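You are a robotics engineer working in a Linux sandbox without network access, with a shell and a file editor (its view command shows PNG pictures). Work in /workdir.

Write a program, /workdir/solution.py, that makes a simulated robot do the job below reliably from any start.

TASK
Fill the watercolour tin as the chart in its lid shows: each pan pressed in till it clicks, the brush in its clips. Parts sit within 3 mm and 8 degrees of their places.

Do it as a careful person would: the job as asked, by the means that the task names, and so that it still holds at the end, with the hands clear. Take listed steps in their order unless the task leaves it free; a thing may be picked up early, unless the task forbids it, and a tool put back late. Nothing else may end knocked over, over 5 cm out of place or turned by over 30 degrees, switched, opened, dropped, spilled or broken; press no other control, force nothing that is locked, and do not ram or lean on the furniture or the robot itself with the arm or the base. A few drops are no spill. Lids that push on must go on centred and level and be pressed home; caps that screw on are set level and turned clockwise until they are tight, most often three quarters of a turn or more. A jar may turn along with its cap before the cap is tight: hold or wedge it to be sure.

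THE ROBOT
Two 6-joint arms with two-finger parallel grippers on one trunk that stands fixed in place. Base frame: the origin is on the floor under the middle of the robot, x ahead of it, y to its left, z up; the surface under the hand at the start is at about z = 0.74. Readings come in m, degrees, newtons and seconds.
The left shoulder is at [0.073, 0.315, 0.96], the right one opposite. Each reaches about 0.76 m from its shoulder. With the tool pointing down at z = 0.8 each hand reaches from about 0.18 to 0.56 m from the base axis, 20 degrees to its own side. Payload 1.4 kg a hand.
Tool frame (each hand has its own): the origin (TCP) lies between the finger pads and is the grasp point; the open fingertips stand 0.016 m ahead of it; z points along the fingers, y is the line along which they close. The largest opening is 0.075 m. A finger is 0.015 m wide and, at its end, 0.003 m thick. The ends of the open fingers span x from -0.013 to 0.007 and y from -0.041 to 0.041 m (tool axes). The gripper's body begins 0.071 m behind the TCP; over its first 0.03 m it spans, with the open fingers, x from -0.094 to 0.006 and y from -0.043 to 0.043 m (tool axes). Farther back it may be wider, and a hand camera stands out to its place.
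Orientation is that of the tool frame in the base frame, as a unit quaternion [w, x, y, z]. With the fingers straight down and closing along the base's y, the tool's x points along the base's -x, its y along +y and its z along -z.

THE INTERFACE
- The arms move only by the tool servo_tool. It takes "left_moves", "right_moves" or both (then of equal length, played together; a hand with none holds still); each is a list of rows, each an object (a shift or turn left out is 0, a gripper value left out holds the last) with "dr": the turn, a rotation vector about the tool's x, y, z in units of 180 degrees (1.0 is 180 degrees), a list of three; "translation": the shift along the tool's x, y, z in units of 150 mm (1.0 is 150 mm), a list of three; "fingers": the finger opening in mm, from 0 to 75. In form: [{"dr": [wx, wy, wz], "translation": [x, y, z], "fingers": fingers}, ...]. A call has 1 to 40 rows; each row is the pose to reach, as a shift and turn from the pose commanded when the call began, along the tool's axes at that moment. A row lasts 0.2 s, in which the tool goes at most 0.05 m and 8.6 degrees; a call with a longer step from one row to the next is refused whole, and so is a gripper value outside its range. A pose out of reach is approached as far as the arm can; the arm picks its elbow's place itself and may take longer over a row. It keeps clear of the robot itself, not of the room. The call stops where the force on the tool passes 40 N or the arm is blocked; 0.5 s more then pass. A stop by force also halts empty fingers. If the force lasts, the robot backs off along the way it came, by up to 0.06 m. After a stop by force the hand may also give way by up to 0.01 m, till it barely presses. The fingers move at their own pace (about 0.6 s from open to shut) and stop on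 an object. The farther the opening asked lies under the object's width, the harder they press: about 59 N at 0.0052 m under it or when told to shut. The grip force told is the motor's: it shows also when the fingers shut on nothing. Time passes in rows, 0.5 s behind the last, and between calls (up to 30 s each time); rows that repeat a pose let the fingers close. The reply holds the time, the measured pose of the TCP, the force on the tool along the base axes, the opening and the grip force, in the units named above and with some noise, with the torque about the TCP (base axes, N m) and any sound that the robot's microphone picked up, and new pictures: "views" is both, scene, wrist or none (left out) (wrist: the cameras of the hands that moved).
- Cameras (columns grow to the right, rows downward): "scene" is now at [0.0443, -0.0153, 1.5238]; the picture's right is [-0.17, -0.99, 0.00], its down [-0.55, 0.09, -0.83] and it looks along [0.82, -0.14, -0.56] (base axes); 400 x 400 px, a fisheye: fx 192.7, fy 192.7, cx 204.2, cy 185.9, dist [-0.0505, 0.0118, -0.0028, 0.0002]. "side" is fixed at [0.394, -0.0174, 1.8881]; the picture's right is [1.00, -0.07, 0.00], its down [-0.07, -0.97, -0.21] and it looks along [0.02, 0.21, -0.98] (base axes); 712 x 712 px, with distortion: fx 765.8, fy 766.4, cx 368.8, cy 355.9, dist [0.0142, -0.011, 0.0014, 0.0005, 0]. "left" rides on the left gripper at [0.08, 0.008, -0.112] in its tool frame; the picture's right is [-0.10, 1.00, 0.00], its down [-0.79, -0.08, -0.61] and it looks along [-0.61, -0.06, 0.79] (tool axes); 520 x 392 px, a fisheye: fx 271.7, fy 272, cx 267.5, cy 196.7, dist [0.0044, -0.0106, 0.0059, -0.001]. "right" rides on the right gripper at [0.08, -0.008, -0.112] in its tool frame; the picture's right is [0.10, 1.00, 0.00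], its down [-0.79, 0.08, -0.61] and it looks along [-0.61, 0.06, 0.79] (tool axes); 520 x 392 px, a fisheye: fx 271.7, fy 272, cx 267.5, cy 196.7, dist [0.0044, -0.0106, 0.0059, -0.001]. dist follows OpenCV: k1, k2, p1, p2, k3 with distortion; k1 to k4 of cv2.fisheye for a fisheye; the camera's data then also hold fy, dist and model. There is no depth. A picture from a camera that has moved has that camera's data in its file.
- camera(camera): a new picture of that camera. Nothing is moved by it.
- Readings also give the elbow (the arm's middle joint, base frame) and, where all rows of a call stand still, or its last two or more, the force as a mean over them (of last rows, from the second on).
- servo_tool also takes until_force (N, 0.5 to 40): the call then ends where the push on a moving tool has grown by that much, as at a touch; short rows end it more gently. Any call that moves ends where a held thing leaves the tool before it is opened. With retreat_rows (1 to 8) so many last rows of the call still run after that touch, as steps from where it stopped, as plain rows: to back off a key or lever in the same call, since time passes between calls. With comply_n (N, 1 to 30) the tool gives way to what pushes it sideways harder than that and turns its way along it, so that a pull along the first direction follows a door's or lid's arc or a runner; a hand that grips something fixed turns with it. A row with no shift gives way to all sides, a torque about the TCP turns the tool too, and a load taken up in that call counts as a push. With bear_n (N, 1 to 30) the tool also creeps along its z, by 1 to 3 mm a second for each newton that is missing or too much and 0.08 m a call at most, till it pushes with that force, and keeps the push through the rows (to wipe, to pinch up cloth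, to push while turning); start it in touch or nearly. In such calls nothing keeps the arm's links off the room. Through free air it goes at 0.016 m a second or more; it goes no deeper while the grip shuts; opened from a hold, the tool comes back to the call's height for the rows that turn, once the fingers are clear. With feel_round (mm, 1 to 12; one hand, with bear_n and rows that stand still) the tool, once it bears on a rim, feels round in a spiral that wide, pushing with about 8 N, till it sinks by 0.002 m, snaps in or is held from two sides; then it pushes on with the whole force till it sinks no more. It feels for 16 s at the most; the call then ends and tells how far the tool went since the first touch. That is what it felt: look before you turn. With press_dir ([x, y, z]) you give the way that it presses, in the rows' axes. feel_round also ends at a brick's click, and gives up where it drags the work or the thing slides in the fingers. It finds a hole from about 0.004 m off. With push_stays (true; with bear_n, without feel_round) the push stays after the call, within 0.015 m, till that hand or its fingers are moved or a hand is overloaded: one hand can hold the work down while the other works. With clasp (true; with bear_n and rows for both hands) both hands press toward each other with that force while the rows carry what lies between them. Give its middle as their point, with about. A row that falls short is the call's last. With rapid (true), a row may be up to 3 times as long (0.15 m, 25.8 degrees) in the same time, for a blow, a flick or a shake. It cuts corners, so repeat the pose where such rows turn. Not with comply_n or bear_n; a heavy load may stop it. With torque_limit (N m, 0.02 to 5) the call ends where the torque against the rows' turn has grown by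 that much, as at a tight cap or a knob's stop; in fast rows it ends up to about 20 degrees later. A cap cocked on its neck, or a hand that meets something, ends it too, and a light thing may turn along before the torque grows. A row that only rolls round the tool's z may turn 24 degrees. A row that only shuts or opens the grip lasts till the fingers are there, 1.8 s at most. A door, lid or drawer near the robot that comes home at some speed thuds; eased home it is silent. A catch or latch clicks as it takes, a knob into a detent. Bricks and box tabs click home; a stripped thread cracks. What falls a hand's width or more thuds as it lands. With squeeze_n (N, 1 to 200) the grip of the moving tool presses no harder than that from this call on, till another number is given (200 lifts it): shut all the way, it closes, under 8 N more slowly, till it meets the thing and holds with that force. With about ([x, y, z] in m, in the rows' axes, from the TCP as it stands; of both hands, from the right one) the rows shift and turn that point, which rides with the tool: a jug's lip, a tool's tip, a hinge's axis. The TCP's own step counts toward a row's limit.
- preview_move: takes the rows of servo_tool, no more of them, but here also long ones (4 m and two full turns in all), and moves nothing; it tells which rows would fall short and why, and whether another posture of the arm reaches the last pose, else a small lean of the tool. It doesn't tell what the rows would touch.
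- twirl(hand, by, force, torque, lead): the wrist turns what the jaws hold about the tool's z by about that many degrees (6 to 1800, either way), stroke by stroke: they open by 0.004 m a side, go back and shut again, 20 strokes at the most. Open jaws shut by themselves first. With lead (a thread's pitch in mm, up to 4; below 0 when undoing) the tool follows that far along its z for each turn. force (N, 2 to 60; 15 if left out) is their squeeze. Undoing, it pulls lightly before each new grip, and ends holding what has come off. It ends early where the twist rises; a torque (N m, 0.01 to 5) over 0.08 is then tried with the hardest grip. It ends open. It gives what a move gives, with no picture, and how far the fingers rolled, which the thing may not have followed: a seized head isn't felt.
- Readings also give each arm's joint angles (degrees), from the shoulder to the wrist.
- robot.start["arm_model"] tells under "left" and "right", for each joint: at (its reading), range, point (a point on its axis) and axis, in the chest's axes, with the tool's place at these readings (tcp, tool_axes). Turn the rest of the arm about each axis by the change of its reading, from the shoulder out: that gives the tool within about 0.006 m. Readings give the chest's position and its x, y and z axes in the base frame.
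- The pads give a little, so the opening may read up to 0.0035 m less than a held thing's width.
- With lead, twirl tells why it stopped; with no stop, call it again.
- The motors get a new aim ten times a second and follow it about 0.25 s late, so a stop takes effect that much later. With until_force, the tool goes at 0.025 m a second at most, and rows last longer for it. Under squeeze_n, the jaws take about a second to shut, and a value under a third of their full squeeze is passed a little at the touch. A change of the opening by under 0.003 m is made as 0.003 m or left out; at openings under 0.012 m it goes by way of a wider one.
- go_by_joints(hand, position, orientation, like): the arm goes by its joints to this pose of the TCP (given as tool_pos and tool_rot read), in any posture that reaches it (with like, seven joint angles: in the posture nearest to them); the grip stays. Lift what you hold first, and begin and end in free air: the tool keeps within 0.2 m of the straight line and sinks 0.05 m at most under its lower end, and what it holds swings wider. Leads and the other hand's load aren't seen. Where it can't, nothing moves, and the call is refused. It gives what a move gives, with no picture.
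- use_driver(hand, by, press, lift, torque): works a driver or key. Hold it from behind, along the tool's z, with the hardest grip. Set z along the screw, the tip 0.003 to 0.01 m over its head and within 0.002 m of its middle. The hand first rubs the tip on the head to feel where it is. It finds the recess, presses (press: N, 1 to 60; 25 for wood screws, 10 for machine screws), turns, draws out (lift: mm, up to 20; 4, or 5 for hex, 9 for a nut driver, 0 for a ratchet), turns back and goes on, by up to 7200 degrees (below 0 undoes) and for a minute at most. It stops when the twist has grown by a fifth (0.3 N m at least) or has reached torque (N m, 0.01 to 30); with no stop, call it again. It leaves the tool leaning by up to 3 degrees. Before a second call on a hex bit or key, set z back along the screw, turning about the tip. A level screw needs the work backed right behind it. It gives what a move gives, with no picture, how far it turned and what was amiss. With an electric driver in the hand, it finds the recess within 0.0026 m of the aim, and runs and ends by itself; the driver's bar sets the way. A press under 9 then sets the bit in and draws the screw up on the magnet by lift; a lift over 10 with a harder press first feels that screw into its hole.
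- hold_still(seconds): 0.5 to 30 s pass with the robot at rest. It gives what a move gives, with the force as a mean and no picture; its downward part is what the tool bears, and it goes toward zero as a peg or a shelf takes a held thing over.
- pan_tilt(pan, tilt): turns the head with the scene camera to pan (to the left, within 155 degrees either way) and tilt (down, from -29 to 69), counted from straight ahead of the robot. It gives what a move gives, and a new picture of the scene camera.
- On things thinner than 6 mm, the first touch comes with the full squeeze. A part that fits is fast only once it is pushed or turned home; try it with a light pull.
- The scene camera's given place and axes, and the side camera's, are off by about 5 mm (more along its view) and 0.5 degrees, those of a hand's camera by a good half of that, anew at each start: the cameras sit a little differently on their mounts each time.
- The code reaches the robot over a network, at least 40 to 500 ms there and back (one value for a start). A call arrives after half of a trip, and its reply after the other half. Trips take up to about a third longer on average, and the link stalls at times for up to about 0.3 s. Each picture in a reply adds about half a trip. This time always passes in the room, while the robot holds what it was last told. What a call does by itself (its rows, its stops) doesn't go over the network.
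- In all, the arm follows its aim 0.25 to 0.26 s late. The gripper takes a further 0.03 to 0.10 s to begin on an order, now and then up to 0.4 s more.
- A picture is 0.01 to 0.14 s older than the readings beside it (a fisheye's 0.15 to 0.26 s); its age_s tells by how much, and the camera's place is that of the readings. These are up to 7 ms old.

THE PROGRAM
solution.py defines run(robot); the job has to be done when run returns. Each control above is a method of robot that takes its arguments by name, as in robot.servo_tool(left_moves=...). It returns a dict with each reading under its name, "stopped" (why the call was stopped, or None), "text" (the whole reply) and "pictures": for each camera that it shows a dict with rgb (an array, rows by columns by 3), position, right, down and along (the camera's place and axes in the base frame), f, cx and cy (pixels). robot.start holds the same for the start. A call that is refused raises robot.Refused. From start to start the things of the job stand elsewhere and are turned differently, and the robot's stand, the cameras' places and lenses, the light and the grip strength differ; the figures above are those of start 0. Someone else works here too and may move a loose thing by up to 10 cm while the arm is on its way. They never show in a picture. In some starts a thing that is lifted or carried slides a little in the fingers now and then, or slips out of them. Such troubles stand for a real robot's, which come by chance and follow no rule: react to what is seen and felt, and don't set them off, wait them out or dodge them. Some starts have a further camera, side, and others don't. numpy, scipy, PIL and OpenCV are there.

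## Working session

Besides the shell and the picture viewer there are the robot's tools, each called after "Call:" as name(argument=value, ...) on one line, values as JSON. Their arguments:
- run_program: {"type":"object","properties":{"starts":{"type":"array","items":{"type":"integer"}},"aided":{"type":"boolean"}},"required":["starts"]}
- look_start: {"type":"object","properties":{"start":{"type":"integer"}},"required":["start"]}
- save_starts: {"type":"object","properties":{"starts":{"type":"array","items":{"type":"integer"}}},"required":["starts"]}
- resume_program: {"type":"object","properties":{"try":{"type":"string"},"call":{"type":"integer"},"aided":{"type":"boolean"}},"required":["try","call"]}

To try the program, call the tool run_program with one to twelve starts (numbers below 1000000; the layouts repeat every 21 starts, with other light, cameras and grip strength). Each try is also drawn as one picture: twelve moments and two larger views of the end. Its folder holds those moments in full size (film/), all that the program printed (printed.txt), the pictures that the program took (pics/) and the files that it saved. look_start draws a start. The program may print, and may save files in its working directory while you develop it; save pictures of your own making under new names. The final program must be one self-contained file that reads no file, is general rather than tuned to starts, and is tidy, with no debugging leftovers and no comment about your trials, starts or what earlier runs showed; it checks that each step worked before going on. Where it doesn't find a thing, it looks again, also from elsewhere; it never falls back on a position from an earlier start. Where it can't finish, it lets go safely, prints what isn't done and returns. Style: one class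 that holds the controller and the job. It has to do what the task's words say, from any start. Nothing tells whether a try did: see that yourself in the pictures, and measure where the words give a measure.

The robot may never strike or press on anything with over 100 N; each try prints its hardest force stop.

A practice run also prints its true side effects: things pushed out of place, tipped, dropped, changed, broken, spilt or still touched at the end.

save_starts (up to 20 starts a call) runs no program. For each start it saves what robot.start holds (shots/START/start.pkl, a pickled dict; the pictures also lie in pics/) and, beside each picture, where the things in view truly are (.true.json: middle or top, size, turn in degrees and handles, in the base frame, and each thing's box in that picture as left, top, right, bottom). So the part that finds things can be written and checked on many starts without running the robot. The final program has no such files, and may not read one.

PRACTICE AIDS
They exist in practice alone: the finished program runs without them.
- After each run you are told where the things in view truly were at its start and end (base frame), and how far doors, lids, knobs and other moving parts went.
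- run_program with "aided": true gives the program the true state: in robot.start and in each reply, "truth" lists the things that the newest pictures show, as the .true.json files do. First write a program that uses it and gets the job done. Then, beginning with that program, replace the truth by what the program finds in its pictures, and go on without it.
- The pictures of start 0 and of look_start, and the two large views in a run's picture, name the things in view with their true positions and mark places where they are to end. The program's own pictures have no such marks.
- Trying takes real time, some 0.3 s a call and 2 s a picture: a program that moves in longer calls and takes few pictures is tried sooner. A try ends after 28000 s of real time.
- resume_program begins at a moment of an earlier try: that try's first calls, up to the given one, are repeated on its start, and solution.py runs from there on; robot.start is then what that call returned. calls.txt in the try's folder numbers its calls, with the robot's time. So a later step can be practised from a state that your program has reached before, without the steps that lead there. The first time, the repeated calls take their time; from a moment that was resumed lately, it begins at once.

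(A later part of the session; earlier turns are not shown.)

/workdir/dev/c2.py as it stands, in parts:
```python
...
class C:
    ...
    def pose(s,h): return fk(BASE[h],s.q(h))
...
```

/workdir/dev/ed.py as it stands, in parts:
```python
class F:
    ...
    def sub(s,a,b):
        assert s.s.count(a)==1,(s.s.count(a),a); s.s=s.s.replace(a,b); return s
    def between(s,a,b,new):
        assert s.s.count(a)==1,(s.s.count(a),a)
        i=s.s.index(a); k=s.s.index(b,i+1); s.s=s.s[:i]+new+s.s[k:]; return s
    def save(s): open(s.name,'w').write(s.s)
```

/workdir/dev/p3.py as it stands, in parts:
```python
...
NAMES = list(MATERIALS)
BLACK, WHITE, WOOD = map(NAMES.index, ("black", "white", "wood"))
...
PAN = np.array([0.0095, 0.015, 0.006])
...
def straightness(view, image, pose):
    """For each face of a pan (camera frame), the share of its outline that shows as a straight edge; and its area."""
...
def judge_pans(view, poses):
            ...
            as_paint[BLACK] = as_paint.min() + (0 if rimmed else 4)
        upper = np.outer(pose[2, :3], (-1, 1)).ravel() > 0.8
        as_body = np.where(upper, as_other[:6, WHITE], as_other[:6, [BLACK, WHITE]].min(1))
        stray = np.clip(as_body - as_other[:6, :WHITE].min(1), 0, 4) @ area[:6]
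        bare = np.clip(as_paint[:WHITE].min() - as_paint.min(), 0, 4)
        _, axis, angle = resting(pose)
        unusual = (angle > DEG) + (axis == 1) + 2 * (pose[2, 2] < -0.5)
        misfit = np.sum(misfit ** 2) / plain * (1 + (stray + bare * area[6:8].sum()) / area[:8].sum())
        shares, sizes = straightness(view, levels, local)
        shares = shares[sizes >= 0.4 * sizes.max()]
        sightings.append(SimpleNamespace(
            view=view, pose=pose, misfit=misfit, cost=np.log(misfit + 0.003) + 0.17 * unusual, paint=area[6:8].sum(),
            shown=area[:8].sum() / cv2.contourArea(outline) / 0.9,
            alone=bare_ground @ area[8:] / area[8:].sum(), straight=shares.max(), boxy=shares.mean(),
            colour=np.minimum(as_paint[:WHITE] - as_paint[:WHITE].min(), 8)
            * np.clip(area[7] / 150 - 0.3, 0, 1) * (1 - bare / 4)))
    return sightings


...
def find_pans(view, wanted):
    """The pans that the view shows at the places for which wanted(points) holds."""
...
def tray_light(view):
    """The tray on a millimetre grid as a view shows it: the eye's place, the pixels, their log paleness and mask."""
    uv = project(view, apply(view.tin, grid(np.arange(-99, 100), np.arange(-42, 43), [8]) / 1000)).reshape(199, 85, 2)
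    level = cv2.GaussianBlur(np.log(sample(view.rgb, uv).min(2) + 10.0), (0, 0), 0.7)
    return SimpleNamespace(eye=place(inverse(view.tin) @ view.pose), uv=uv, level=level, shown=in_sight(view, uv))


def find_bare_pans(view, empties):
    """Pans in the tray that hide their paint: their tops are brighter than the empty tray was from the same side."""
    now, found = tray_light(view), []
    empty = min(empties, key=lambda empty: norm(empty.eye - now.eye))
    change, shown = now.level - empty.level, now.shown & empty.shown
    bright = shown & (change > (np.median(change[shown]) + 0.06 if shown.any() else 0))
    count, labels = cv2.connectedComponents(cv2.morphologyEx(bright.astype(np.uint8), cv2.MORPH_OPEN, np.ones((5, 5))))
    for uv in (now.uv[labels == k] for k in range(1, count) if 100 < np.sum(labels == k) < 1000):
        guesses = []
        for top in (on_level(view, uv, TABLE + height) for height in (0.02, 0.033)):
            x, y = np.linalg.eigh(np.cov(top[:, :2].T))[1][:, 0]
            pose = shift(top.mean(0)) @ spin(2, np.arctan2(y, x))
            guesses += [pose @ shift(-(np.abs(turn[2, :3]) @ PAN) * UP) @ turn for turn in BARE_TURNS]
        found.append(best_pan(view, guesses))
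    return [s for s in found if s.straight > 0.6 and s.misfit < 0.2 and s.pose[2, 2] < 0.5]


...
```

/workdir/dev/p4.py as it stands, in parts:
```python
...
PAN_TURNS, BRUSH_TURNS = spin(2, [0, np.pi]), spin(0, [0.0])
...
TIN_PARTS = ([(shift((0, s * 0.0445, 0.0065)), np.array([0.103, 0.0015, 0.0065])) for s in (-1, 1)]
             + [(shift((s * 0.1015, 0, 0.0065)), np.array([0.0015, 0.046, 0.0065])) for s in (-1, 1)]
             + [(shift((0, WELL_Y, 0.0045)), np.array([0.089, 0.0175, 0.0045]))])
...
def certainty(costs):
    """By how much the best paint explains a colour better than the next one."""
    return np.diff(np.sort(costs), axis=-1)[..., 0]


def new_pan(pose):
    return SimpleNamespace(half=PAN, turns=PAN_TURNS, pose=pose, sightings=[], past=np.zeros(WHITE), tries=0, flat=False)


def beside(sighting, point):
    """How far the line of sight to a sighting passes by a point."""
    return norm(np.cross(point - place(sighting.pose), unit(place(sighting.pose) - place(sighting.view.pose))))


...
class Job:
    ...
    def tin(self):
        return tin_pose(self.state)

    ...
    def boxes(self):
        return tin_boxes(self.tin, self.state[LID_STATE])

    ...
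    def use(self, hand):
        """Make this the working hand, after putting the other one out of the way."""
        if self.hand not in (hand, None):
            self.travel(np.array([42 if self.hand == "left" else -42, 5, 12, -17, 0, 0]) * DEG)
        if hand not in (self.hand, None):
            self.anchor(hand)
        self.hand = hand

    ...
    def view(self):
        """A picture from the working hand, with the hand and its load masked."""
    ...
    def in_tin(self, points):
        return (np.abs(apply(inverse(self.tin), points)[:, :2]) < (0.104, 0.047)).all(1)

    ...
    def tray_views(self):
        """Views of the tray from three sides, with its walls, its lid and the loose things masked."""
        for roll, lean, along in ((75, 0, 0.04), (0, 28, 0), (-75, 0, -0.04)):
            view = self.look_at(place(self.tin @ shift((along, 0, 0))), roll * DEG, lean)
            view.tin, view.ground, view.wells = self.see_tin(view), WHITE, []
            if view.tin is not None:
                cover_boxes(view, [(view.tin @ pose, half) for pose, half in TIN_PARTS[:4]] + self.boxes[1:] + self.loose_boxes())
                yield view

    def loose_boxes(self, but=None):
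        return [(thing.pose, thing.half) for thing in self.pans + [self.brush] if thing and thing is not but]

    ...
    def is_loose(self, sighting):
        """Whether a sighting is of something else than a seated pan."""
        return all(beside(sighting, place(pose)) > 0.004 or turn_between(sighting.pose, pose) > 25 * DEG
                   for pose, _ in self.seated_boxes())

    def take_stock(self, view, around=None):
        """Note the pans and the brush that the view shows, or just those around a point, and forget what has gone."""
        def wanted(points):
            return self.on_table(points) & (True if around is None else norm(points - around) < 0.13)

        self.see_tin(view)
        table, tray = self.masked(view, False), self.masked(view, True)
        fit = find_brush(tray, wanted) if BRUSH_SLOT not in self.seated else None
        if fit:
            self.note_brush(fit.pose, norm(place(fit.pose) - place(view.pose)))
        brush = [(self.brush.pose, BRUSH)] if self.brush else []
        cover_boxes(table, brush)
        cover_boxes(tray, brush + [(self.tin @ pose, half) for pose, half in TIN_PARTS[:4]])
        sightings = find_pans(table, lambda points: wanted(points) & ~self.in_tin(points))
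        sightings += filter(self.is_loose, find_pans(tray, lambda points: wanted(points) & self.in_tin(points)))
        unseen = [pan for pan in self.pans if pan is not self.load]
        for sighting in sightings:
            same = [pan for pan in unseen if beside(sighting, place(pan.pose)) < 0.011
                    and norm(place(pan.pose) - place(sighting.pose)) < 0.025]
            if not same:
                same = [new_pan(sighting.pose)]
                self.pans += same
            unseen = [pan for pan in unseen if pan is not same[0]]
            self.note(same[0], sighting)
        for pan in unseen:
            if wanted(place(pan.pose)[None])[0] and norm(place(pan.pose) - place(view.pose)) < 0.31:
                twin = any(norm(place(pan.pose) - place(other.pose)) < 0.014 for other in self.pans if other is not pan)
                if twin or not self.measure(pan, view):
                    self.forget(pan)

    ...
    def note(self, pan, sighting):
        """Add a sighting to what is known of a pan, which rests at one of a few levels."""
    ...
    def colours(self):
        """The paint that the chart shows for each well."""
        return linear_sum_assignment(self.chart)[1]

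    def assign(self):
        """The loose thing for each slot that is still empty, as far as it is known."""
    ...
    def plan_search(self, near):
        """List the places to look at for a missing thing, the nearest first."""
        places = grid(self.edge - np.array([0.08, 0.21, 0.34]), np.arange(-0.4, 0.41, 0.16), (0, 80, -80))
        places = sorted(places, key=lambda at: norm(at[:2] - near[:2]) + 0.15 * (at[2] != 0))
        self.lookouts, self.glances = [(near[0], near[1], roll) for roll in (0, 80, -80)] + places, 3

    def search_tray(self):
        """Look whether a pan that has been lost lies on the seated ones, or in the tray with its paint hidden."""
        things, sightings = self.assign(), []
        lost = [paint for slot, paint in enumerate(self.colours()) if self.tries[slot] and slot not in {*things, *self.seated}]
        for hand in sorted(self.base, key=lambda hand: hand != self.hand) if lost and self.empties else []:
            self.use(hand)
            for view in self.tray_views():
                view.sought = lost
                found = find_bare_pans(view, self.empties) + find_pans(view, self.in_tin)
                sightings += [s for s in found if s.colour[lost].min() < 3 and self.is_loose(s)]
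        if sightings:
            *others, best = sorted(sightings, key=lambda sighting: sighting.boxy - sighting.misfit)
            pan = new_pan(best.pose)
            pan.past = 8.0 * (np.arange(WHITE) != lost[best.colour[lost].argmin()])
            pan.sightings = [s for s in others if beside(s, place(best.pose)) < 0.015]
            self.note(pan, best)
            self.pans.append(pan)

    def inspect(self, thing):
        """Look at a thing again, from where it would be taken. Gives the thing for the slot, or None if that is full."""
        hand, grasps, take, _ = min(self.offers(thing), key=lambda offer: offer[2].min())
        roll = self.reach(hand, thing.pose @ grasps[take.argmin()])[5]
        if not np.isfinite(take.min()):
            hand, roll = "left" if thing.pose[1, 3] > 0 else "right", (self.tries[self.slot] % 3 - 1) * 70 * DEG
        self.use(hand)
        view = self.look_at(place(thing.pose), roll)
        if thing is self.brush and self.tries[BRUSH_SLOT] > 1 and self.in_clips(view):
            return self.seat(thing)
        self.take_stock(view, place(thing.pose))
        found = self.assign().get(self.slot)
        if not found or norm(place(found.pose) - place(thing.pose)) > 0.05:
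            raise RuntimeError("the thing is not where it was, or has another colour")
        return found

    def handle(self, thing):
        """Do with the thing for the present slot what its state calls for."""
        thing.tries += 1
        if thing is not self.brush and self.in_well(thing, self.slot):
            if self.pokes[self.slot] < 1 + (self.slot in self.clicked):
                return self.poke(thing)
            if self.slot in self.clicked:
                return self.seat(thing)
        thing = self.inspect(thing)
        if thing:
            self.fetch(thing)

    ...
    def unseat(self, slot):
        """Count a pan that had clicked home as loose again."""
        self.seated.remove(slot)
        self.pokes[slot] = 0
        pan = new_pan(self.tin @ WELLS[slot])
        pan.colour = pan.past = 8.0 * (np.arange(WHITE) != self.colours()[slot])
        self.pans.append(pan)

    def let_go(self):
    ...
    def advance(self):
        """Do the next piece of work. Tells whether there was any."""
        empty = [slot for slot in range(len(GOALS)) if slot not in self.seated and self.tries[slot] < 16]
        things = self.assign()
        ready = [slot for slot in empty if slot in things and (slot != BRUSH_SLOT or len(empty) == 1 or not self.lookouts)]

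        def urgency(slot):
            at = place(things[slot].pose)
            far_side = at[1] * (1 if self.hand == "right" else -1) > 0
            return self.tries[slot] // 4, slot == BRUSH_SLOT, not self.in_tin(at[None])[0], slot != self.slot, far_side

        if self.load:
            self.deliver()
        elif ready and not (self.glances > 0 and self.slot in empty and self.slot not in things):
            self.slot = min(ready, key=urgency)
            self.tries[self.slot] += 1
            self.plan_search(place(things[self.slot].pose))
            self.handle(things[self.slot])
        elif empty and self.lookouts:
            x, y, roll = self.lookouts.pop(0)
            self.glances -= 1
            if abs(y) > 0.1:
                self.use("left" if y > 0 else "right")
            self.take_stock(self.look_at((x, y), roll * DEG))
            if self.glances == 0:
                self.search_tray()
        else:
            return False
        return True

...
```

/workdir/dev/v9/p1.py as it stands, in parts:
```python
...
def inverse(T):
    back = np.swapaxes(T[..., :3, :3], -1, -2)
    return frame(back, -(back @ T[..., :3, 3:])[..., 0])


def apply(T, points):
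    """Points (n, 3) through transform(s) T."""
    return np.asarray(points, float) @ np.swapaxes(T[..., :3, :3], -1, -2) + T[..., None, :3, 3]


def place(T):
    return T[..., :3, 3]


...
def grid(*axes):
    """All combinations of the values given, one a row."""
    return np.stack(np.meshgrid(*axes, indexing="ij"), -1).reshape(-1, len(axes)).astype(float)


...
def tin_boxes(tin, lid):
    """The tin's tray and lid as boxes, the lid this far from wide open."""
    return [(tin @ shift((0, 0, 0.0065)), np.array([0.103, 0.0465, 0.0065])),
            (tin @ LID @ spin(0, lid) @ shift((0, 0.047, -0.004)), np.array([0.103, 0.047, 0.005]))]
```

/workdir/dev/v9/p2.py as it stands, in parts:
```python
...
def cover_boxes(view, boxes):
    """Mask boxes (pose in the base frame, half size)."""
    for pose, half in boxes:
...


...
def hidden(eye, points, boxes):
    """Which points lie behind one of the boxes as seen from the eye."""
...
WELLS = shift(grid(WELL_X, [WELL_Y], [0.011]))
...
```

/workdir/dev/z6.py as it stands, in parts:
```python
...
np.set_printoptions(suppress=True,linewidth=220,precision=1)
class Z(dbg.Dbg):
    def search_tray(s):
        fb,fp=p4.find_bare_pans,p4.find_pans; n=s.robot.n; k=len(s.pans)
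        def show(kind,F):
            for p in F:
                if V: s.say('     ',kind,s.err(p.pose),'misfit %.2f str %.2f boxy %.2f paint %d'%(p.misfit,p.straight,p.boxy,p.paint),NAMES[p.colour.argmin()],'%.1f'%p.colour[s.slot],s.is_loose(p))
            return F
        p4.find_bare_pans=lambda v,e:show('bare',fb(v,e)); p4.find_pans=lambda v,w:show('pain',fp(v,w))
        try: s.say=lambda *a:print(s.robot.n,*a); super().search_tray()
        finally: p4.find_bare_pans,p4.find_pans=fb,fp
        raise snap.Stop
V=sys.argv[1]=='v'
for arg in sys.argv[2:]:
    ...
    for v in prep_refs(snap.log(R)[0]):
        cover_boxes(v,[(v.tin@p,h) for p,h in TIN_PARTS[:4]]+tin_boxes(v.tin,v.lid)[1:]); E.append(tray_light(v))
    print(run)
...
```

View /workdir/dev/m1.png

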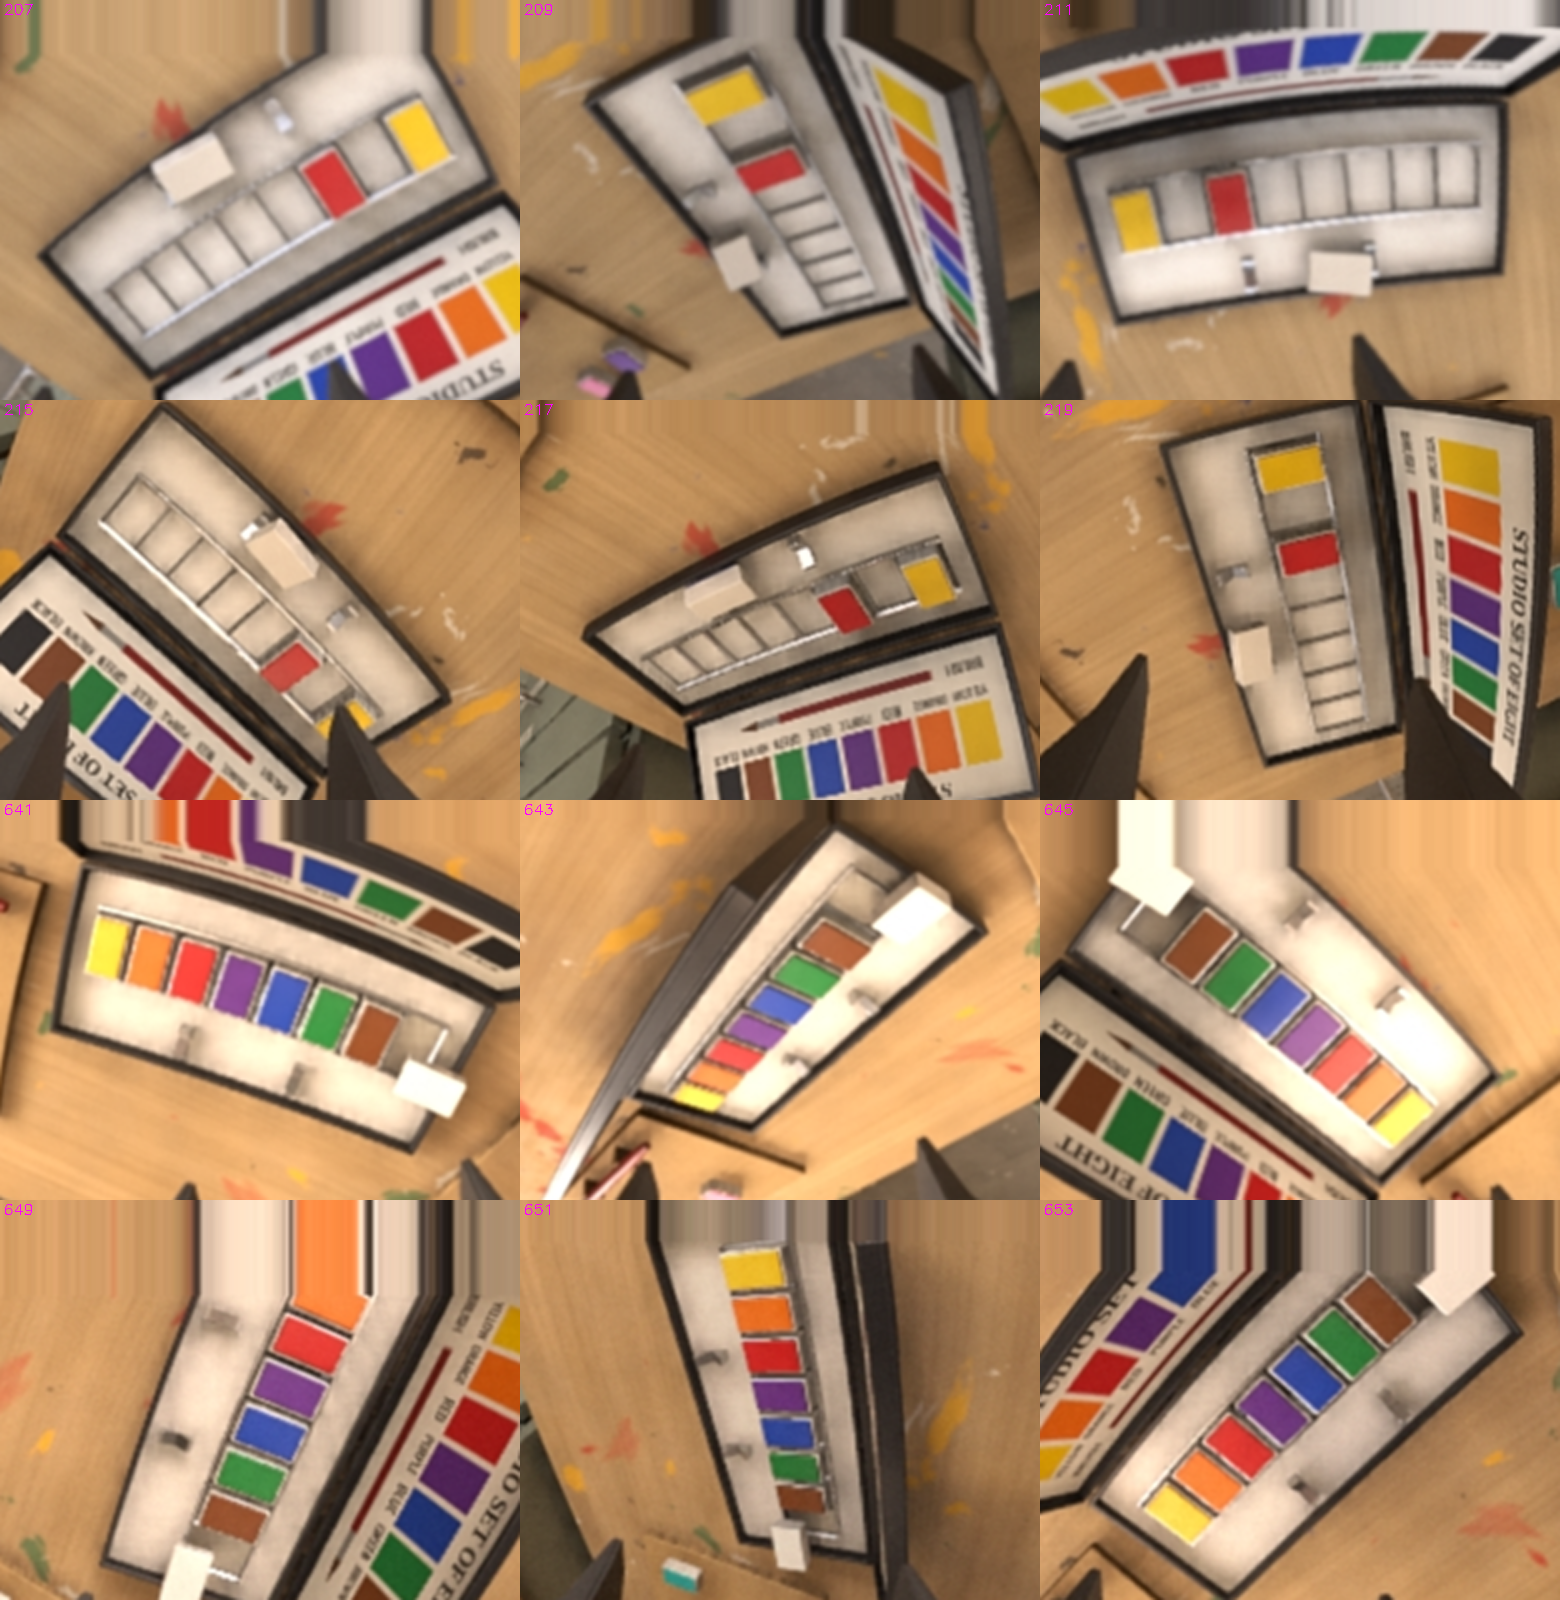

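```bash
cd /workdir/dev; cat > e4.py <<'E'
from ed import F
f=F('p3.py')
f.sub('''grid(np.arange(-99, 100), np.arange(-42, 43), [8]) / 1000)).reshape(199, 85, 2)''','''grid(np.arange(-103, 104), np.arange(-46, 47), [8]) / 1000)).reshape(207, -1, 2)''')
f.sub('''            * np.clip(area[7] / 150 - 0.3, 0, 1) * (1 - bare / 4)))''','''            * np.clip(area[7] / 150 - 0.3, 0, 1) * (1 - bare / 4) * (0.5 if shaded else 1)))''')
f.sub('''        shares, sizes = straightness(view, levels, local)
''','''        shaded = view.ground == WHITE and pose[2, 2] < 0.5
        shares, sizes = straightness(view, levels, local)
''')
f.save()
f=F('p4.py')
f.sub('''with its walls, its lid and the loose things masked''','''with the lid and the loose things masked''')
f.sub('''[(view.tin @ pose, half) for pose, half in TIN_PARTS[:4]] + self.boxes[1:] + self.loose_boxes())''','''self.boxes[1:] + self.loose_boxes())''')
f.sub('''def new_pan(pose):
    return SimpleNamespace(half=PAN, turns=PAN_TURNS, pose=pose, sightings=[], past=np.zeros(WHITE), tries=0, flat=False)
''','''def new_pan(pose, paints):
    """A pan that is likely to have one of these paints."""
    past = 12.0 * ~np.isin(range(WHITE), paints)
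    return SimpleNamespace(half=PAN, turns=PAN_TURNS, pose=pose, sightings=[], past=past, colour=past, tries=0, flat=False)
''')
f.sub('''same = [new_pan(sighting.pose)]''','''same = [new_pan(sighting.pose, sighting.view.sought)]''')
f.sub('''            pan = new_pan(best.pose)
            pan.past = 8.0 * (np.arange(WHITE) != lost[best.colour[lost].argmin()])
''','''            pan = new_pan(best.pose, lost[best.colour[lost].argmin()])
''')
f.sub('''        pan = new_pan(self.tin @ WELLS[slot])
        pan.colour = pan.past = 8.0 * (np.arange(WHITE) != self.colours()[slot])
        self.pans.append(pan)
''','''        self.pans.append(new_pan(self.tin @ WELLS[slot], self.colours()[slot]))
''')
f.sub('''            if self.glances == 0:
''','''            if (self.glances == 0 and self.tries[self.slot or 0] % 4) or not self.lookouts:
''')
f.sub('''            self.plan_search(place(things[self.slot].pose))
            self.handle(things[self.slot])
''','''            self.handle(things[self.slot])
''')
f.sub('''        thing.tries += 1
        if thing is not self.brush and self.in_well''','''        thing.tries += 1
        if thing is self.brush or certainty(thing.colour) > 2.5 or not self.lookouts:
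            self.plan_search(place(thing.pose))
        if thing is not self.brush and self.in_well''')
f.save()
f=F('z6.py')
f.sub("cover_boxes(v,[(v.tin@p,h) for p,h in TIN_PARTS[:4]]+tin_boxes(v.tin,v.lid)[1:])","cover_boxes(v,tin_boxes(v.tin,v.lid)[1:])")
f.sub("class Z(dbg.Dbg):\n","""class Z(dbg.Dbg):
    def tray_views(s):
        for v in super().tray_views(): s.vs.append(v); yield v
    def take_stock(s,*a):
        super().take_stock(*a); s.search_tray()
""")
f.sub("n=s.robot.n; k=len(s.pans)","n=s.robot.n; k=len(s.pans); s.vs=[]")
f.sub("        raise snap.Stop\n","""        for v in s.vs:
            v.sought=[k for k in range(8) if k not in s.seated]; cover_boxes(v,[(p.pose,p.half+.002) for p in s.pans[k:]])
            for p in fb(v,s.empties)+fp(v,s.in_tin):
                if p.colour[v.sought].min()<3 and s.is_loose(p): print('   NEG',(apply(inverse(s.tin),[place(p.pose)])[0]*1e3),'up %.2f misfit %.2f str %.2f boxy %.2f paint %d'%(p.pose[2,2],p.misfit,p.straight,p.boxy,p.paint),NAMES[p.colour.argmin()])
        raise snap.Stop
""")
f.save()
E
python e4.py;  OPENBLAS_NUM_THREADS=1 python z6.py q 049_start300:518:544 049_start302:219:443 049_start304 049_start305 049_start324 049_start327  | cut -c1-130
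```

```text
049_start300
518   TRAY [(7, 'err [ 1.7  1.2 -0.3] tilt 90/90')]
544   TRAY [(7, 'err [ 1.9  1.  -0.4] tilt 90/90')]
049_start302
219   TRAY [(4, 'err [ 1.7  0.3 -1.8] tilt 90/90')]
   NEG [-87.2 -33.5  16.2] up 0.80 misfit 0.08 str 0.46 boxy 0.46 paint 192 black
   NEG [93.2 31.4 16. ] up 0.62 misfit 0.13 str 0.46 boxy 0.43 paint 161 black
   NEG [ 79.  -31.8  23.7] up 0.58 misfit 0.06 str 0.50 boxy 0.50 paint 155 black
   NEG [-89.6 -44.7  -3.8] up 0.59 misfit 0.08 str 0.50 boxy 0.50 paint 131 black
   NEG [ 31.6 -44.5  -3.4] up 0.57 misfit 0.15 str 0.40 boxy 0.37 paint 103 black
   NEG [100.9  21.3  -5.7] up 0.41 misfit 0.11 str 0.43 boxy 0.34 paint 40 yellow
   NEG [ 72.1 -30.5  26.8] up 0.58 misfit 0.23 str 0.45 boxy 0.45 paint 129 black
443   TRAY [(6, 'err [ 0.2  2.4 -0.3] tilt 90/90')]
   NEG [-99.4   9.9  25.6] up 0.00 misfit 0.24 str 0.53 boxy 0.44 paint 51 yellow
   NEG [-88.3 -31.7  18.1] up 0.80 misfit 0.07 str 0.46 boxy 0.46 paint 195 black
   NEG [-86.3 -37.7   9.5] up 0.58 misfit 0.09 str 0.42 boxy 0.42 paint 140 black
   NEG [-40.8 -36.7  11.8] up 0.55 misfit 0.13 str 0.47 boxy 0.39 paint 124 black
049_start304
297   TRAY [(5, 'err [-0.8 -1.1 -1.9] tilt 180/161')]
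   NEG [-100.8   17.    20.5] up 0.00 misfit 0.32 str 0.55 boxy 0.51 paint 44 yellow
   NEG [-66.   40.   14.5] up 0.83 misfit 0.23 str 0.44 boxy 0.33 paint 136 black
   NEG [-25.8 -39.2  -5.5] up -0.00 misfit 0.15 str 0.43 boxy 0.34 paint 57 yellow
   NEG [83.  -1.4 17.2] up 0.89 misfit 0.10 str 0.58 boxy 0.58 paint 74 yellow
   NEG [98.1 26.7  6.4] up 1.00 misfit 0.35 str 0.56 boxy 0.45 paint 171 yellow
   NEG [-85.8 -29.   18.9] up 0.83 misfit 0.08 str 0.50 boxy 0.50 paint 158 black
   NEG [-51.9 -35.   12.5] up 0.83 misfit 0.14 str 0.45 boxy 0.45 paint 143 black
   NEG [ 72.6 -38.8   9.5] up 0.61 misfit 0.16 str 0.46 boxy 0.42 paint 210 black
   NEG [-98.3 -31.    4.8] up 0.62 misfit 0.11 str 0.50 boxy 0.50 paint 124 black
331   TRAY [(6, 'err [ 0.4 -0.8 -1.9] tilt 180/161')]
   NEG [73.9 15.4 45.1] up 0.00 misfit 0.19 str 0.61 boxy 0.43 paint 34 yellow
   NEG [109.  -37.5  -9.3] up 0.00 misfit 0.19 str 0.60 boxy 0.53 paint 18 yellow
   NEG [82.2  5.5 18.4] up 0.89 misfit 0.13 str 0.48 boxy 0.48 paint 76 yellow
   NEG [ 57.8 -23.1  26.4] up 0.77 misfit 0.07 str 0.43 boxy 0.43 paint 97 black
   NEG [ 70.  -33.7  14.2] up 0.80 misfit 0.09 str 0.45 boxy 0.45 paint 97 black
   NEG [ 72.6 -37.6  11.4] up 0.60 misfit 0.13 str 0.46 boxy 0.43 paint 205 black
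   NEG [ 43.1 -31.6  30.8] up 0.48 misfit 0.11 str 0.51 boxy 0.51 paint 161 black
   NEG [-104.7    0.7   -6.1] up 0.63 misfit 0.10 str 0.44 boxy 0.44 paint 112 black
   NEG [-95.8 -28.9   9.6] up 0.62 misfit 0.11 str 0.45 boxy 0.45 paint 126 black
359   TRAY [(6, 'err [ 0.  -1.4 -1.9] tilt 180/161')]
   NEG [-104.4   13.2   29. ] up 0.00 misfit 0.31 str 0.58 boxy 0.52 paint 48 yellow
   NEG [80.1  3.5 19.6] up 0.89 misfit 0.12 str 0.49 boxy 0.49 paint 78 black
   NEG [-49.5 -27.1  22.3] up 0.77 misfit 0.13 str 0.41 boxy 0.41 paint 129 black
   NEG [ 60.2 -24.2  25.1] up 0.78 misfit 0.08 str 0.44 boxy 0.44 paint 102 black
   NEG [ 73.6 -35.1  12.7] up 0.79 misfit 0.10 str 0.45 boxy 0.45 paint 101 black
   NEG [-99.  -30.7   4.1] up 0.62 misfit 0.11 str 0.46 boxy 0.46 paint 123 black
636   TRAY [(6, 'err [ 0.9 -0.6 -0.9] tilt 180/180')]
   NEG [ 92.7 -22.9  10.3] up 0.49 misfit 0.15 str 0.44 boxy 0.35 paint 43 yellow
   NEG [-86.3 -29.4  19.8] up 0.83 misfit 0.08 str 0.43 boxy 0.43 paint 165 black
   NEG [-15.6 -29.9  19.6] up 0.82 misfit 0.10 str 0.41 boxy 0.41 paint 133 black
   NEG [ 73.9 -39.4   7.9] up 0.61 misfit 0.14 str 0.47 boxy 0.40 paint 206 black
   NEG [-101.8  -33.6   -2.7] up 0.63 misfit 0.10 str 0.53 boxy 0.53 paint 119 black
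   NEG [-105.6   12.3   31.9] up 0.00 misfit 0.31 str 0.58 boxy 0.52 paint 49 yellow
   NEG [104.4 -28.9   2.5] up 1.00 misfit 0.36 str 0.54 boxy 0.53 paint 177 black
   NEG [73.1  2.8 24.8] up 0.90 misfit 0.14 str 0.41 boxy 0.41 paint 84 black
049_start305
219   TRAY [(4, 'err [-2.2 -2.4 -1.5] tilt 180/158')]
   NEG [-90.1 -32.7  18.5] up 0.72 misfit 0.11 str 0.50 boxy 0.49 paint 251 black
   NEG [102.7  26.1   3.2] up 1.00 misfit 0.36 str 0.50 boxy 0.47 paint 187 yellow
   NEG [77.1  9.4 21.8] up 0.88 misfit 0.10 str 0.56 boxy 0.56 paint 79 yellow
   NEG [-86.5  30.9  24.3] up 1.00 misfit 0.07 str 0.58 boxy 0.40 paint 70 yellow
   NEG [73.7 -9.5 29.7] up 0.81 misfit 0.16 str 0.48 boxy 0.48 paint 98 black
   NEG [ 74.9 -25.9  29. ] up 0.84 misfit 0.08 str 0.51 boxy 0.51 paint 112 black
272   TRAY [(5, 'err [-0.4 -0.5 -0.9] tilt 180/164')]
   NEG [-86.1  28.5  26.2] up 1.00 misfit 0.09 str 0.51 boxy 0.37 paint 67 yellow
   NEG [-49.   41.7   5.7] up 0.88 misfit 0.28 str 0.46 boxy 0.35 paint 80 yellow
   NEG [-38.1  35.8  18.6] up 1.00 misfit 0.17 str 0.43 boxy 0.33 paint 67 yellow
   NEG [70.  -8.  33.2] up 0.82 misfit 0.16 str 0.49 boxy 0.49 paint 105 black
   NEG [82.2 22.  20.5] up 0.90 misfit 0.12 str 0.46 boxy 0.43 paint 138 black
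   NEG [ 74.4 -26.7  29.5] up 0.84 misfit 0.08 str 0.50 boxy 0.50 paint 115 black
   NEG [-91.4 -30.9  21.7] up 0.72 misfit 0.12 str 0.52 boxy 0.50 paint 265 black
   NEG [102.   26.6   3.8] up 1.00 misfit 0.35 str 0.52 boxy 0.51 paint 187 yellow
   NEG [81.   8.3 18.7] up 0.89 misfit 0.10 str 0.52 boxy 0.52 paint 77 yellow
303   TRAY [(5, 'err [-1.1 -1.6 -0.9] tilt 180/164')]
   NEG [-22.5  18.7  35.1] up 0.48 misfit 0.18 str 0.42 boxy 0.42 paint 43 yellow
   NEG [-86.8  36.8  16.7] up 1.00 misfit 0.07 str 0.58 boxy 0.49 paint 103 black
   NEG [-49.6  43.4   2.9] up 0.87 misfit 0.27 str 0.43 boxy 0.43 paint 82 black
   NEG [ 71.5 -14.9  31. ] up 0.81 misfit 0.15 str 0.53 boxy 0.53 paint 104 black
   NEG [ 80.5 -27.   23.4] up 0.84 misfit 0.08 str 0.55 boxy 0.55 paint 110 black
   NEG [-90.7 -31.7  20.9] up 0.72 misfit 0.11 str 0.53 boxy 0.50 paint 265 black
   NEG [109.7  17.2  -1.5] up 1.00 misfit 0.32 str 0.46 boxy 0.42 paint 178 black
635   TRAY [(6, 'err [ 1.4  0.1 -0.6] tilt 0/0')]
   NEG [-60.3   8.8   4.9] up 0.89 misfit 0.13 str 0.62 boxy 0.62 paint 184 brown
749   TRAY [(6, 'err [-60.6   0.7  11.5] tilt 0/0')]
049_start324
149   TRAY [(2, 'err [-1.1  1.6 -1. ] tilt 114/116')]
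   NEG [-25.7 -19.8  35.3] up 0.74 misfit 0.09 str 0.42 boxy 0.42 paint 149 black
   NEG [ 92.6 -23.6  21.6] up 0.62 misfit 0.17 str 0.58 boxy 0.52 paint 275 yellow
   NEG [-90.3 -19.7  21.9] up 0.56 misfit 0.10 str 0.56 boxy 0.56 paint 146 black
   NEG [100.3  21.   24.8] up 0.00 misfit 0.18 str 0.51 boxy 0.49 paint 52 yellow
   NEG [  1.3 -26.7  24.6] up 0.75 misfit 0.16 str 0.42 boxy 0.42 paint 125 black
   NEG [-96.1  15.2  20.4] up 0.60 misfit 0.20 str 0.46 boxy 0.46 paint 318 black
   NEG [91.   5.2  0.5] up 0.74 misfit 0.11 str 0.50 boxy 0.49 paint 401 black
   NEG [93.7 25.2  3.7] up 0.00 misfit 0.15 str 0.54 boxy 0.54 paint 42 yellow
473   TRAY [(6, 'err [ 0.1  0.3 -0.8] tilt 180/180')]
   NEG [-85.4 -18.   30.2] up 0.61 misfit 0.13 str 0.47 boxy 0.47 paint 174 black
   NEG [-13.7 -25.8  34.7] up 0.54 misfit 0.11 str 0.45 boxy 0.38 paint 99 black
   NEG [ 78.  -25.6  35.9] up 0.60 misfit 0.06 str 0.48 boxy 0.48 paint 156 black
   NEG [91.5  6.9 23. ] up 0.00 misfit 0.17 str 0.52 boxy 0.52 paint 43 yellow
   NEG [-86.8 -29.3  21. ] up 0.71 misfit 0.08 str 0.52 boxy 0.52 paint 138 black
   NEG [-34.5 -43.8   2.7] up 0.71 misfit 0.08 str 0.53 boxy 0.44 paint 98 black
   NEG [69.9 20.2 33.7] up 0.86 misfit 0.32 str 0.59 boxy 0.59 paint 127 black
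   NEG [ 93.3 -24.4  19.5] up 0.64 misfit 0.16 str 0.54 boxy 0.49 paint 279 black
653   TRAY [(5, 'err [-0.1 -0.2 -2.6] tilt 180/170')]
   NEG [-90.3 -20.1  24. ] up 0.57 misfit 0.10 str 0.41 boxy 0.41 paint 141 black
   NEG [ 22.7 -30.9  23.8] up 0.56 misfit 0.10 str 0.46 boxy 0.45 paint 105 black
   NEG [ 76.8 -26.6  32.2] up 0.61 misfit 0.10 str 0.42 boxy 0.42 paint 154 black
   NEG [92.2 20.7  7.6] up -0.30 misfit 0.05 str 0.56 boxy 0.55 paint 55 yellow
   NEG [77.2 11.9  5. ] up 1.00 misfit 0.32 str 0.46 boxy 0.46 paint 329 black
   NEG [-23.7 -24.3  29. ] up 0.74 misfit 0.09 str 0.44 boxy 0.44 paint 141 black
   NEG [  0.7 -26.2  26.4] up 0.71 misfit 0.07 str 0.46 boxy 0.46 paint 133 black
717   TRAY [(4, 'err [ 0.5  1.3 -3.5] tilt 180/169')]
   NEG [-15.4 -25.2  33.7] up 0.55 misfit 0.11 str 0.41 boxy 0.34 paint 105 black
   NEG [102.6  17.2  72.9] up -0.44 misfit 0.14 str 0.60 boxy 0.60 paint 17 yellow
   NEG [-118.7   13.1    4.7] up 1.00 misfit 0.29 str 0.46 boxy 0.46 paint 174 black
   NEG [-86.8 -29.8  22. ] up 0.70 misfit 0.09 str 0.51 boxy 0.51 paint 136 black
   NEG [ 27.2 -39.5   8.8] up 0.71 misfit 0.10 str 0.86 boxy 0.49 paint 92 black
   NEG [-90.9 -20.2  20.2] up 0.56 misfit 0.08 str 0.45 boxy 0.45 paint 116 black
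049_start327
251   TRAY [(5, 'err [-0.1 -2.5 -1.6] tilt 90/95')]
   NEG [-89.1  37.4  15.7] up 0.69 misfit 0.06 str 0.50 boxy 0.41 paint 57 yellow
   NEG [-82.9  28.8  24.4] up 1.00 misfit 0.09 str 0.54 boxy 0.39 paint 91 black
   NEG [-33.8  34.   19.5] up 1.00 misfit 0.12 str 0.46 boxy 0.34 paint 75 black
   NEG [-10.2  38.7  11.3] up 1.00 misfit 0.35 str 0.42 boxy 0.33 paint 139 black
   NEG [80.4 -9.2 24.6] up 0.82 misfit 0.08 str 0.46 boxy 0.46 paint 126 black
   NEG [104.   24.7   2.7] up 1.00 misfit 0.32 str 0.47 boxy 0.47 paint 181 black
   NEG [111.1  -2.4  -2.4] up 1.00 misfit 0.34 str 0.65 boxy 0.56 paint 167 black
   NEG [ 28.1 -44.   -2.4] up 0.55 misfit 0.14 str 0.40 boxy 0.40 paint 76 yellow
414   TRAY [(3, 'err [ 0.  -1.  -0.3] tilt 142/140')]
   NEG [ 31.5 -42.1   4.6] up 0.57 misfit 0.09 str 0.48 boxy 0.42 paint 82 black
   NEG [104.8  24.2   2.5] up 1.00 misfit 0.35 str 0.51 boxy 0.49 paint 179 black
   NEG [79.9  7.5 20.4] up 0.90 misfit 0.14 str 0.46 boxy 0.46 paint 85 black
   NEG [-83.5 -30.1  23.8] up 0.79 misfit 0.15 str 0.45 boxy 0.45 paint 96 black
   NEG [-89.4  38.   15.7] up 0.69 misfit 0.08 str 0.59 boxy 0.43 paint 54 yellow
   NEG [-82.3  28.6  24.4] up 1.00 misfit 0.11 str 0.55 boxy 0.39 paint 84 black
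   NEG [78.9 -2.9 26.9] up 0.81 misfit 0.13 str 0.46 boxy 0.46 paint 127 black
   NEG [ 71.  -21.8  34.6] up 0.81 misfit 0.13 str 0.40 boxy 0.40 paint 125 black
472   TRAY [(6, 'err [-1.3 -1.7 -1.7] tilt 90/95')]
   NEG [-95.2  40.2   9.1] up 0.67 misfit 0.07 str 0.59 boxy 0.41 paint 47 yellow
   NEG [-93.5 -12.1  21.6] up -0.00 misfit 0.13 str 0.47 boxy 0.37 paint 54 yellow
   NEG [-82.2  28.4  24.8] up 1.00 misfit 0.09 str 0.54 boxy 0.38 paint 79 black
   NEG [-95.4   6.7   9.7] up -0.00 misfit 0.20 str 0.50 boxy 0.50 paint 44 yellow
   NEG [ 36.9 -46.4  -3.2] up 0.57 misfit 0.07 str 0.41 boxy 0.34 paint 79 black
   NEG [106.9  21.3   1. ] up 1.00 misfit 0.35 str 0.46 boxy 0.38 paint 178 yellow
   NEG [ 21.2 -33.1  18.6] up 0.53 misfit 0.13 str 0.46 boxy 0.44 paint 89 yellow
```

```bash
cd /workdir/dev; cat > e5.py <<'E'
from ed import F
f=F('p4.py')
f.sub('''def new_pan(pose, paints):
    """A pan that is likely to have one of these paints."""
    past = 12.0 * ~np.isin(range(WHITE), paints)
''','''def new_pan(pose, paint=None):
    """A loose pan, whose paint may be known from its history."""
    past = np.zeros(WHITE) if paint is None else 12.0 * (np.arange(WHITE) != paint)
''')
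f.sub('''same = [new_pan(sighting.pose, sighting.view.sought)]''','''same = [new_pan(sighting.pose)]''')
f.between('''    def search_tray(self):''','''    def inspect(''','''    def search_tray(self):
        """Look whether a pan that has been lost lies on the seated ones, or in the tray with its paint hidden."""
        things, sightings = self.assign(), []
        lost = [paint for slot, paint in enumerate(self.colours()) if self.tries[slot] and slot not in {*things, *self.seated}]
        if not lost or not self.empties:
            return
        self.pans = [pan for pan in self.pans
                     if any(pan is thing for thing in things.values()) or not self.in_tin(place(pan.pose)[None])[0]]
        for hand in sorted(self.base, key=lambda hand: hand != self.hand):
            self.use(hand)
            for view in self.tray_views():
                view.sought = lost
                found = find_bare_pans(view, self.empties) + find_pans(view, self.in_tin)
                sightings += [s for s in found if s.straight > 0.6 and s.colour[lost].min() < 3 and self.is_loose(s)]
        sightings.sort(key=lambda sighting: sighting.boxy - sighting.misfit)
        if sightings and sightings[-1].boxy > 0.64:
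            best = sightings.pop()
            pan = new_pan(best.pose, lost[best.colour[lost].argmin()])
            pan.sightings = [s for s in sightings if beside(s, place(best.pose)) < 0.015]
            self.note(pan, best)
            self.pans.append(pan)

''')
f.save()
f=F('p3.py')
f.sub('''if s.straight > 0.6 and s.misfit < 0.2 and s.pose[2, 2] < 0.5]''','''if s.misfit < 0.2 and s.pose[2, 2] < 0.5]''')
f.save()
f=F('z6.py')
f.sub("if p.colour[v.sought].min()<3 and s.is_loose(p):","if p.colour[v.sought].min()<3 and s.is_loose(p) and p.straight>.6 and p.boxy>.6:")
f.save()
E
python e5.py;  OPENBLAS_NUM_THREADS=1 python z6.py q 049_start300:518 049_start302:219:443 049_start304:297:636 049_start305:219:272:635 049_start324 049_start327  | cut -c1-130
```

```text
049_start300
518   TRAY [(7, 'err [ 1.7  1.2 -0.3] tilt 90/90')]
049_start302
219   TRAY [(4, 'err [ 1.7  0.3 -1.8] tilt 90/90')]
443   TRAY [(6, 'err [ 0.2  2.4 -0.3] tilt 90/90')]
049_start304
297   TRAY [(5, 'err [-0.8 -1.1 -1.9] tilt 180/161')]
636   TRAY [(6, 'err [ 0.9 -0.6 -0.9] tilt 180/180')]
049_start305
219   TRAY [(4, 'err [-2.2 -2.4 -1.5] tilt 180/158')]
272   TRAY [(5, 'err [-0.4 -0.5 -0.9] tilt 180/164')]
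635   TRAY [(6, 'err [ 1.4  0.1 -0.6] tilt 0/0')]
   NEG [-60.3   8.8   4.9] up 0.89 misfit 0.13 str 0.62 boxy 0.62 paint 184 brown
049_start324
149   TRAY [(2, 'err [-1.1  1.6 -1. ] tilt 114/116')]
473   TRAY [(6, 'err [ 0.1  0.3 -0.8] tilt 180/180')]
653   TRAY [(5, 'err [-0.1 -0.2 -2.6] tilt 180/170')]
717   TRAY [(4, 'err [ 0.5  1.3 -3.5] tilt 180/169')]
   NEG [102.6  17.2  72.9] up -0.44 misfit 0.14 str 0.60 boxy 0.60 paint 17 yellow
049_start327
251   TRAY [(5, 'err [-0.1 -2.5 -1.6] tilt 90/95')]
414   TRAY [(3, 'err [ 0.  -1.  -0.3] tilt 142/140')]
472   TRAY [(6, 'err [-1.3 -1.7 -1.7] tilt 90/95')]
```

```bash
cd /workdir/dev; awk '$1>=740 && $1<=852' ../runs/049_start304/dbg.txt | grep -vE "settle|line|  meas|  load" | cut -c1-170 | head -70
```

```text
741   sink n2 [-5.9  3.4  0.8] true [-223.6 -172.3   -1. ] yaw 69 tilt 34
747   review err [-0.9  0.8 -0.4] tilt 0/0 False
747   left umber pan true [-223.6 -172.3   -5. ] yaw 70 tilt 0
747 HANDLE umber pan t=2046 err [-0.9  0.8 -0.4] tilt 0/0
749   plan right final 1.4 pitch 5 w 30 up 1.00 [ 33.  54. -16. -43.  -0. -10.]
756   sink n1 [1.6 0.3 1. ] 
757   held [ 0.4 -0.  18.5] gap 0.029 True
757   plan right final 1.2 pitch 6 w 30 up 1.00 [ 33.  53. -15. -44.  -1. -11.]
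761   plan right final 1.2 pitch 6 w 30 up 1.00 [ 33.  53. -15. -44.  -1. -11.]
771   sink n3 [-0.4 -0.   1. ] true [-0.9 -0.1  2. ] yaw 0 tilt 1
772    F [-2.6, -2.7, 10.9] press 0.7676 true [-0.9 -0.1  1. ] yaw 0 tilt 1
773    heard snap
773    F [-0.7, -1.4, 15.5] press 0.7658 true [-0.  -0.5  0. ] yaw 0 tilt 1
774    F [-1.7, -1.8, 0.1] press 0.7687 true [-0.  -0.5  0. ] yaw 0 tilt 0
775   UNSEAT viridian pan
775   UNSEAT umber pan
775   UNSEAT lampblack pan
775    heard pop
776    heard snap
780   review err [-0.6  0.8  2. ] tilt 0/0 True
780   left umber pan true [-0.  -0.5  0. ] yaw 0 tilt 0
780 HANDLE viridian pan t=2125 err [-0.   0.6  2. ] tilt 0/0
780   POKE true [-0.5 -0.1  0. ] yaw 0 tilt 0
790   sink n5 [-1.1 -0.5  1.7] 
791    F [-2.3, -2.4, 11.3] press 0.7724 true [-0.5 -0.1  0. ] yaw 0 tilt 0
792    F [-1.7, -2.4, 18.5] press 0.7714 true [-0.5 -0.1  0. ] yaw 0 tilt 0
793    F [-1.2, -1.4, 23.3] press 0.7707 true [-0.5 -0.1  0. ] yaw 0 tilt 0
794    F [-1.0, -0.9, 28.4] press 0.7689 true [-0.5 -0.1  0. ] yaw 0 tilt 0
795    F [-0.2, 0.7, 6.6] press 0.774 true [-0.5 -0.1  0. ] yaw 0 tilt 0
799   review err [-0.   0.6  2. ] tilt 0/0 True
799   left viridian pan true [-0.5 -0.1  0. ] yaw 0 tilt 0
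799 HANDLE lampblack pan t=2166 err [ 0.1 -0.2  2. ] tilt 0/0
799   POKE true [-0.5 -0.6  0. ] yaw 0 tilt 0
806   sink n2 [-0.3 -0.3  1.4] 
807    F [-1.8, 0.8, 8.6] press 0.7733 true [-0.5 -0.6  0. ] yaw 0 tilt 0
808    F [-1.0, 0.3, 16.2] press 0.7719 true [-0.5 -0.6  0. ] yaw 0 tilt 0
809    F [-0.8, -0.7, 21.3] press 0.771 true [-0.5 -0.6  0. ] yaw 0 tilt 0
810    F [-1.9, -0.7, 25.3] press 0.7699 true [-0.5 -0.6  0. ] yaw 0 tilt 0
811    F [-3.0, -1.9, 3.0] press 0.7751 true [-0.5 -0.6  0. ] yaw 0 tilt 0
815   review err [0.  1.1 2. ] tilt 0/0 True
815   left lampblack pan true [-0.5 -0.6  0. ] yaw 0 tilt 0
815 HANDLE lampblack pan t=2201 err [0.  1.1 2. ] tilt 0/0
815   POKE true [-0.5 -0.6  0. ] yaw 0 tilt 0
822   sink n3 [-1.9 -0.9  1.4] 
823    F [-4.2, -3.4, 11.4] press 0.7728 true [-0.5 -0.6  0. ] yaw 0 tilt 0
824    F [-1.0, 0.1, 17.3] press 0.7715 true [-0.5 -0.6  0. ] yaw 0 tilt 0
825    F [-3.6, -1.3, 22.4] press 0.7707 true [-0.5 -0.6  0. ] yaw 0 tilt 0
826    F [-2.8, -0.3, 26.3] press 0.7689 true [-0.5 -0.6  0. ] yaw 0 tilt 0
827    F [0.2, 1.2, 5.7] press 0.7749 true [-0.5 -0.6  0. ] yaw 0 tilt 0
831   review err [0.2 1.1 2. ] tilt 0/0 True
831   left lampblack pan true [-0.5 -0.6  0. ] yaw 0 tilt 0
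831 HANDLE lampblack pan t=2236 err [0.2 1.1 2. ] tilt 0/0
831 HANDLE viridian pan t=2236 err [ 4.7 -1.4  8.5] tilt 42/0
833   plan right stop 13.0 pitch -28 w 33 up 1.00 [-32.  29.  55. -79.  30. -59.]
835   plan right stop 6.0 pitch -0 w 30 up 1.00 [ 14.  20.  48. -69.   0. -73.]
846   sink n3 [ 2.   1.2 -0. ] 
850   sink n1 [-0.5 -0.9  0.4] true [ 0.5 -0.4  0. ] yaw 0 tilt 0
852 HANDLE umber pan t=2290 err [0.9 0.9 2. ] tilt 0/0
852   POKE true [0.4 0.4 0. ] yaw 0 tilt 0
```

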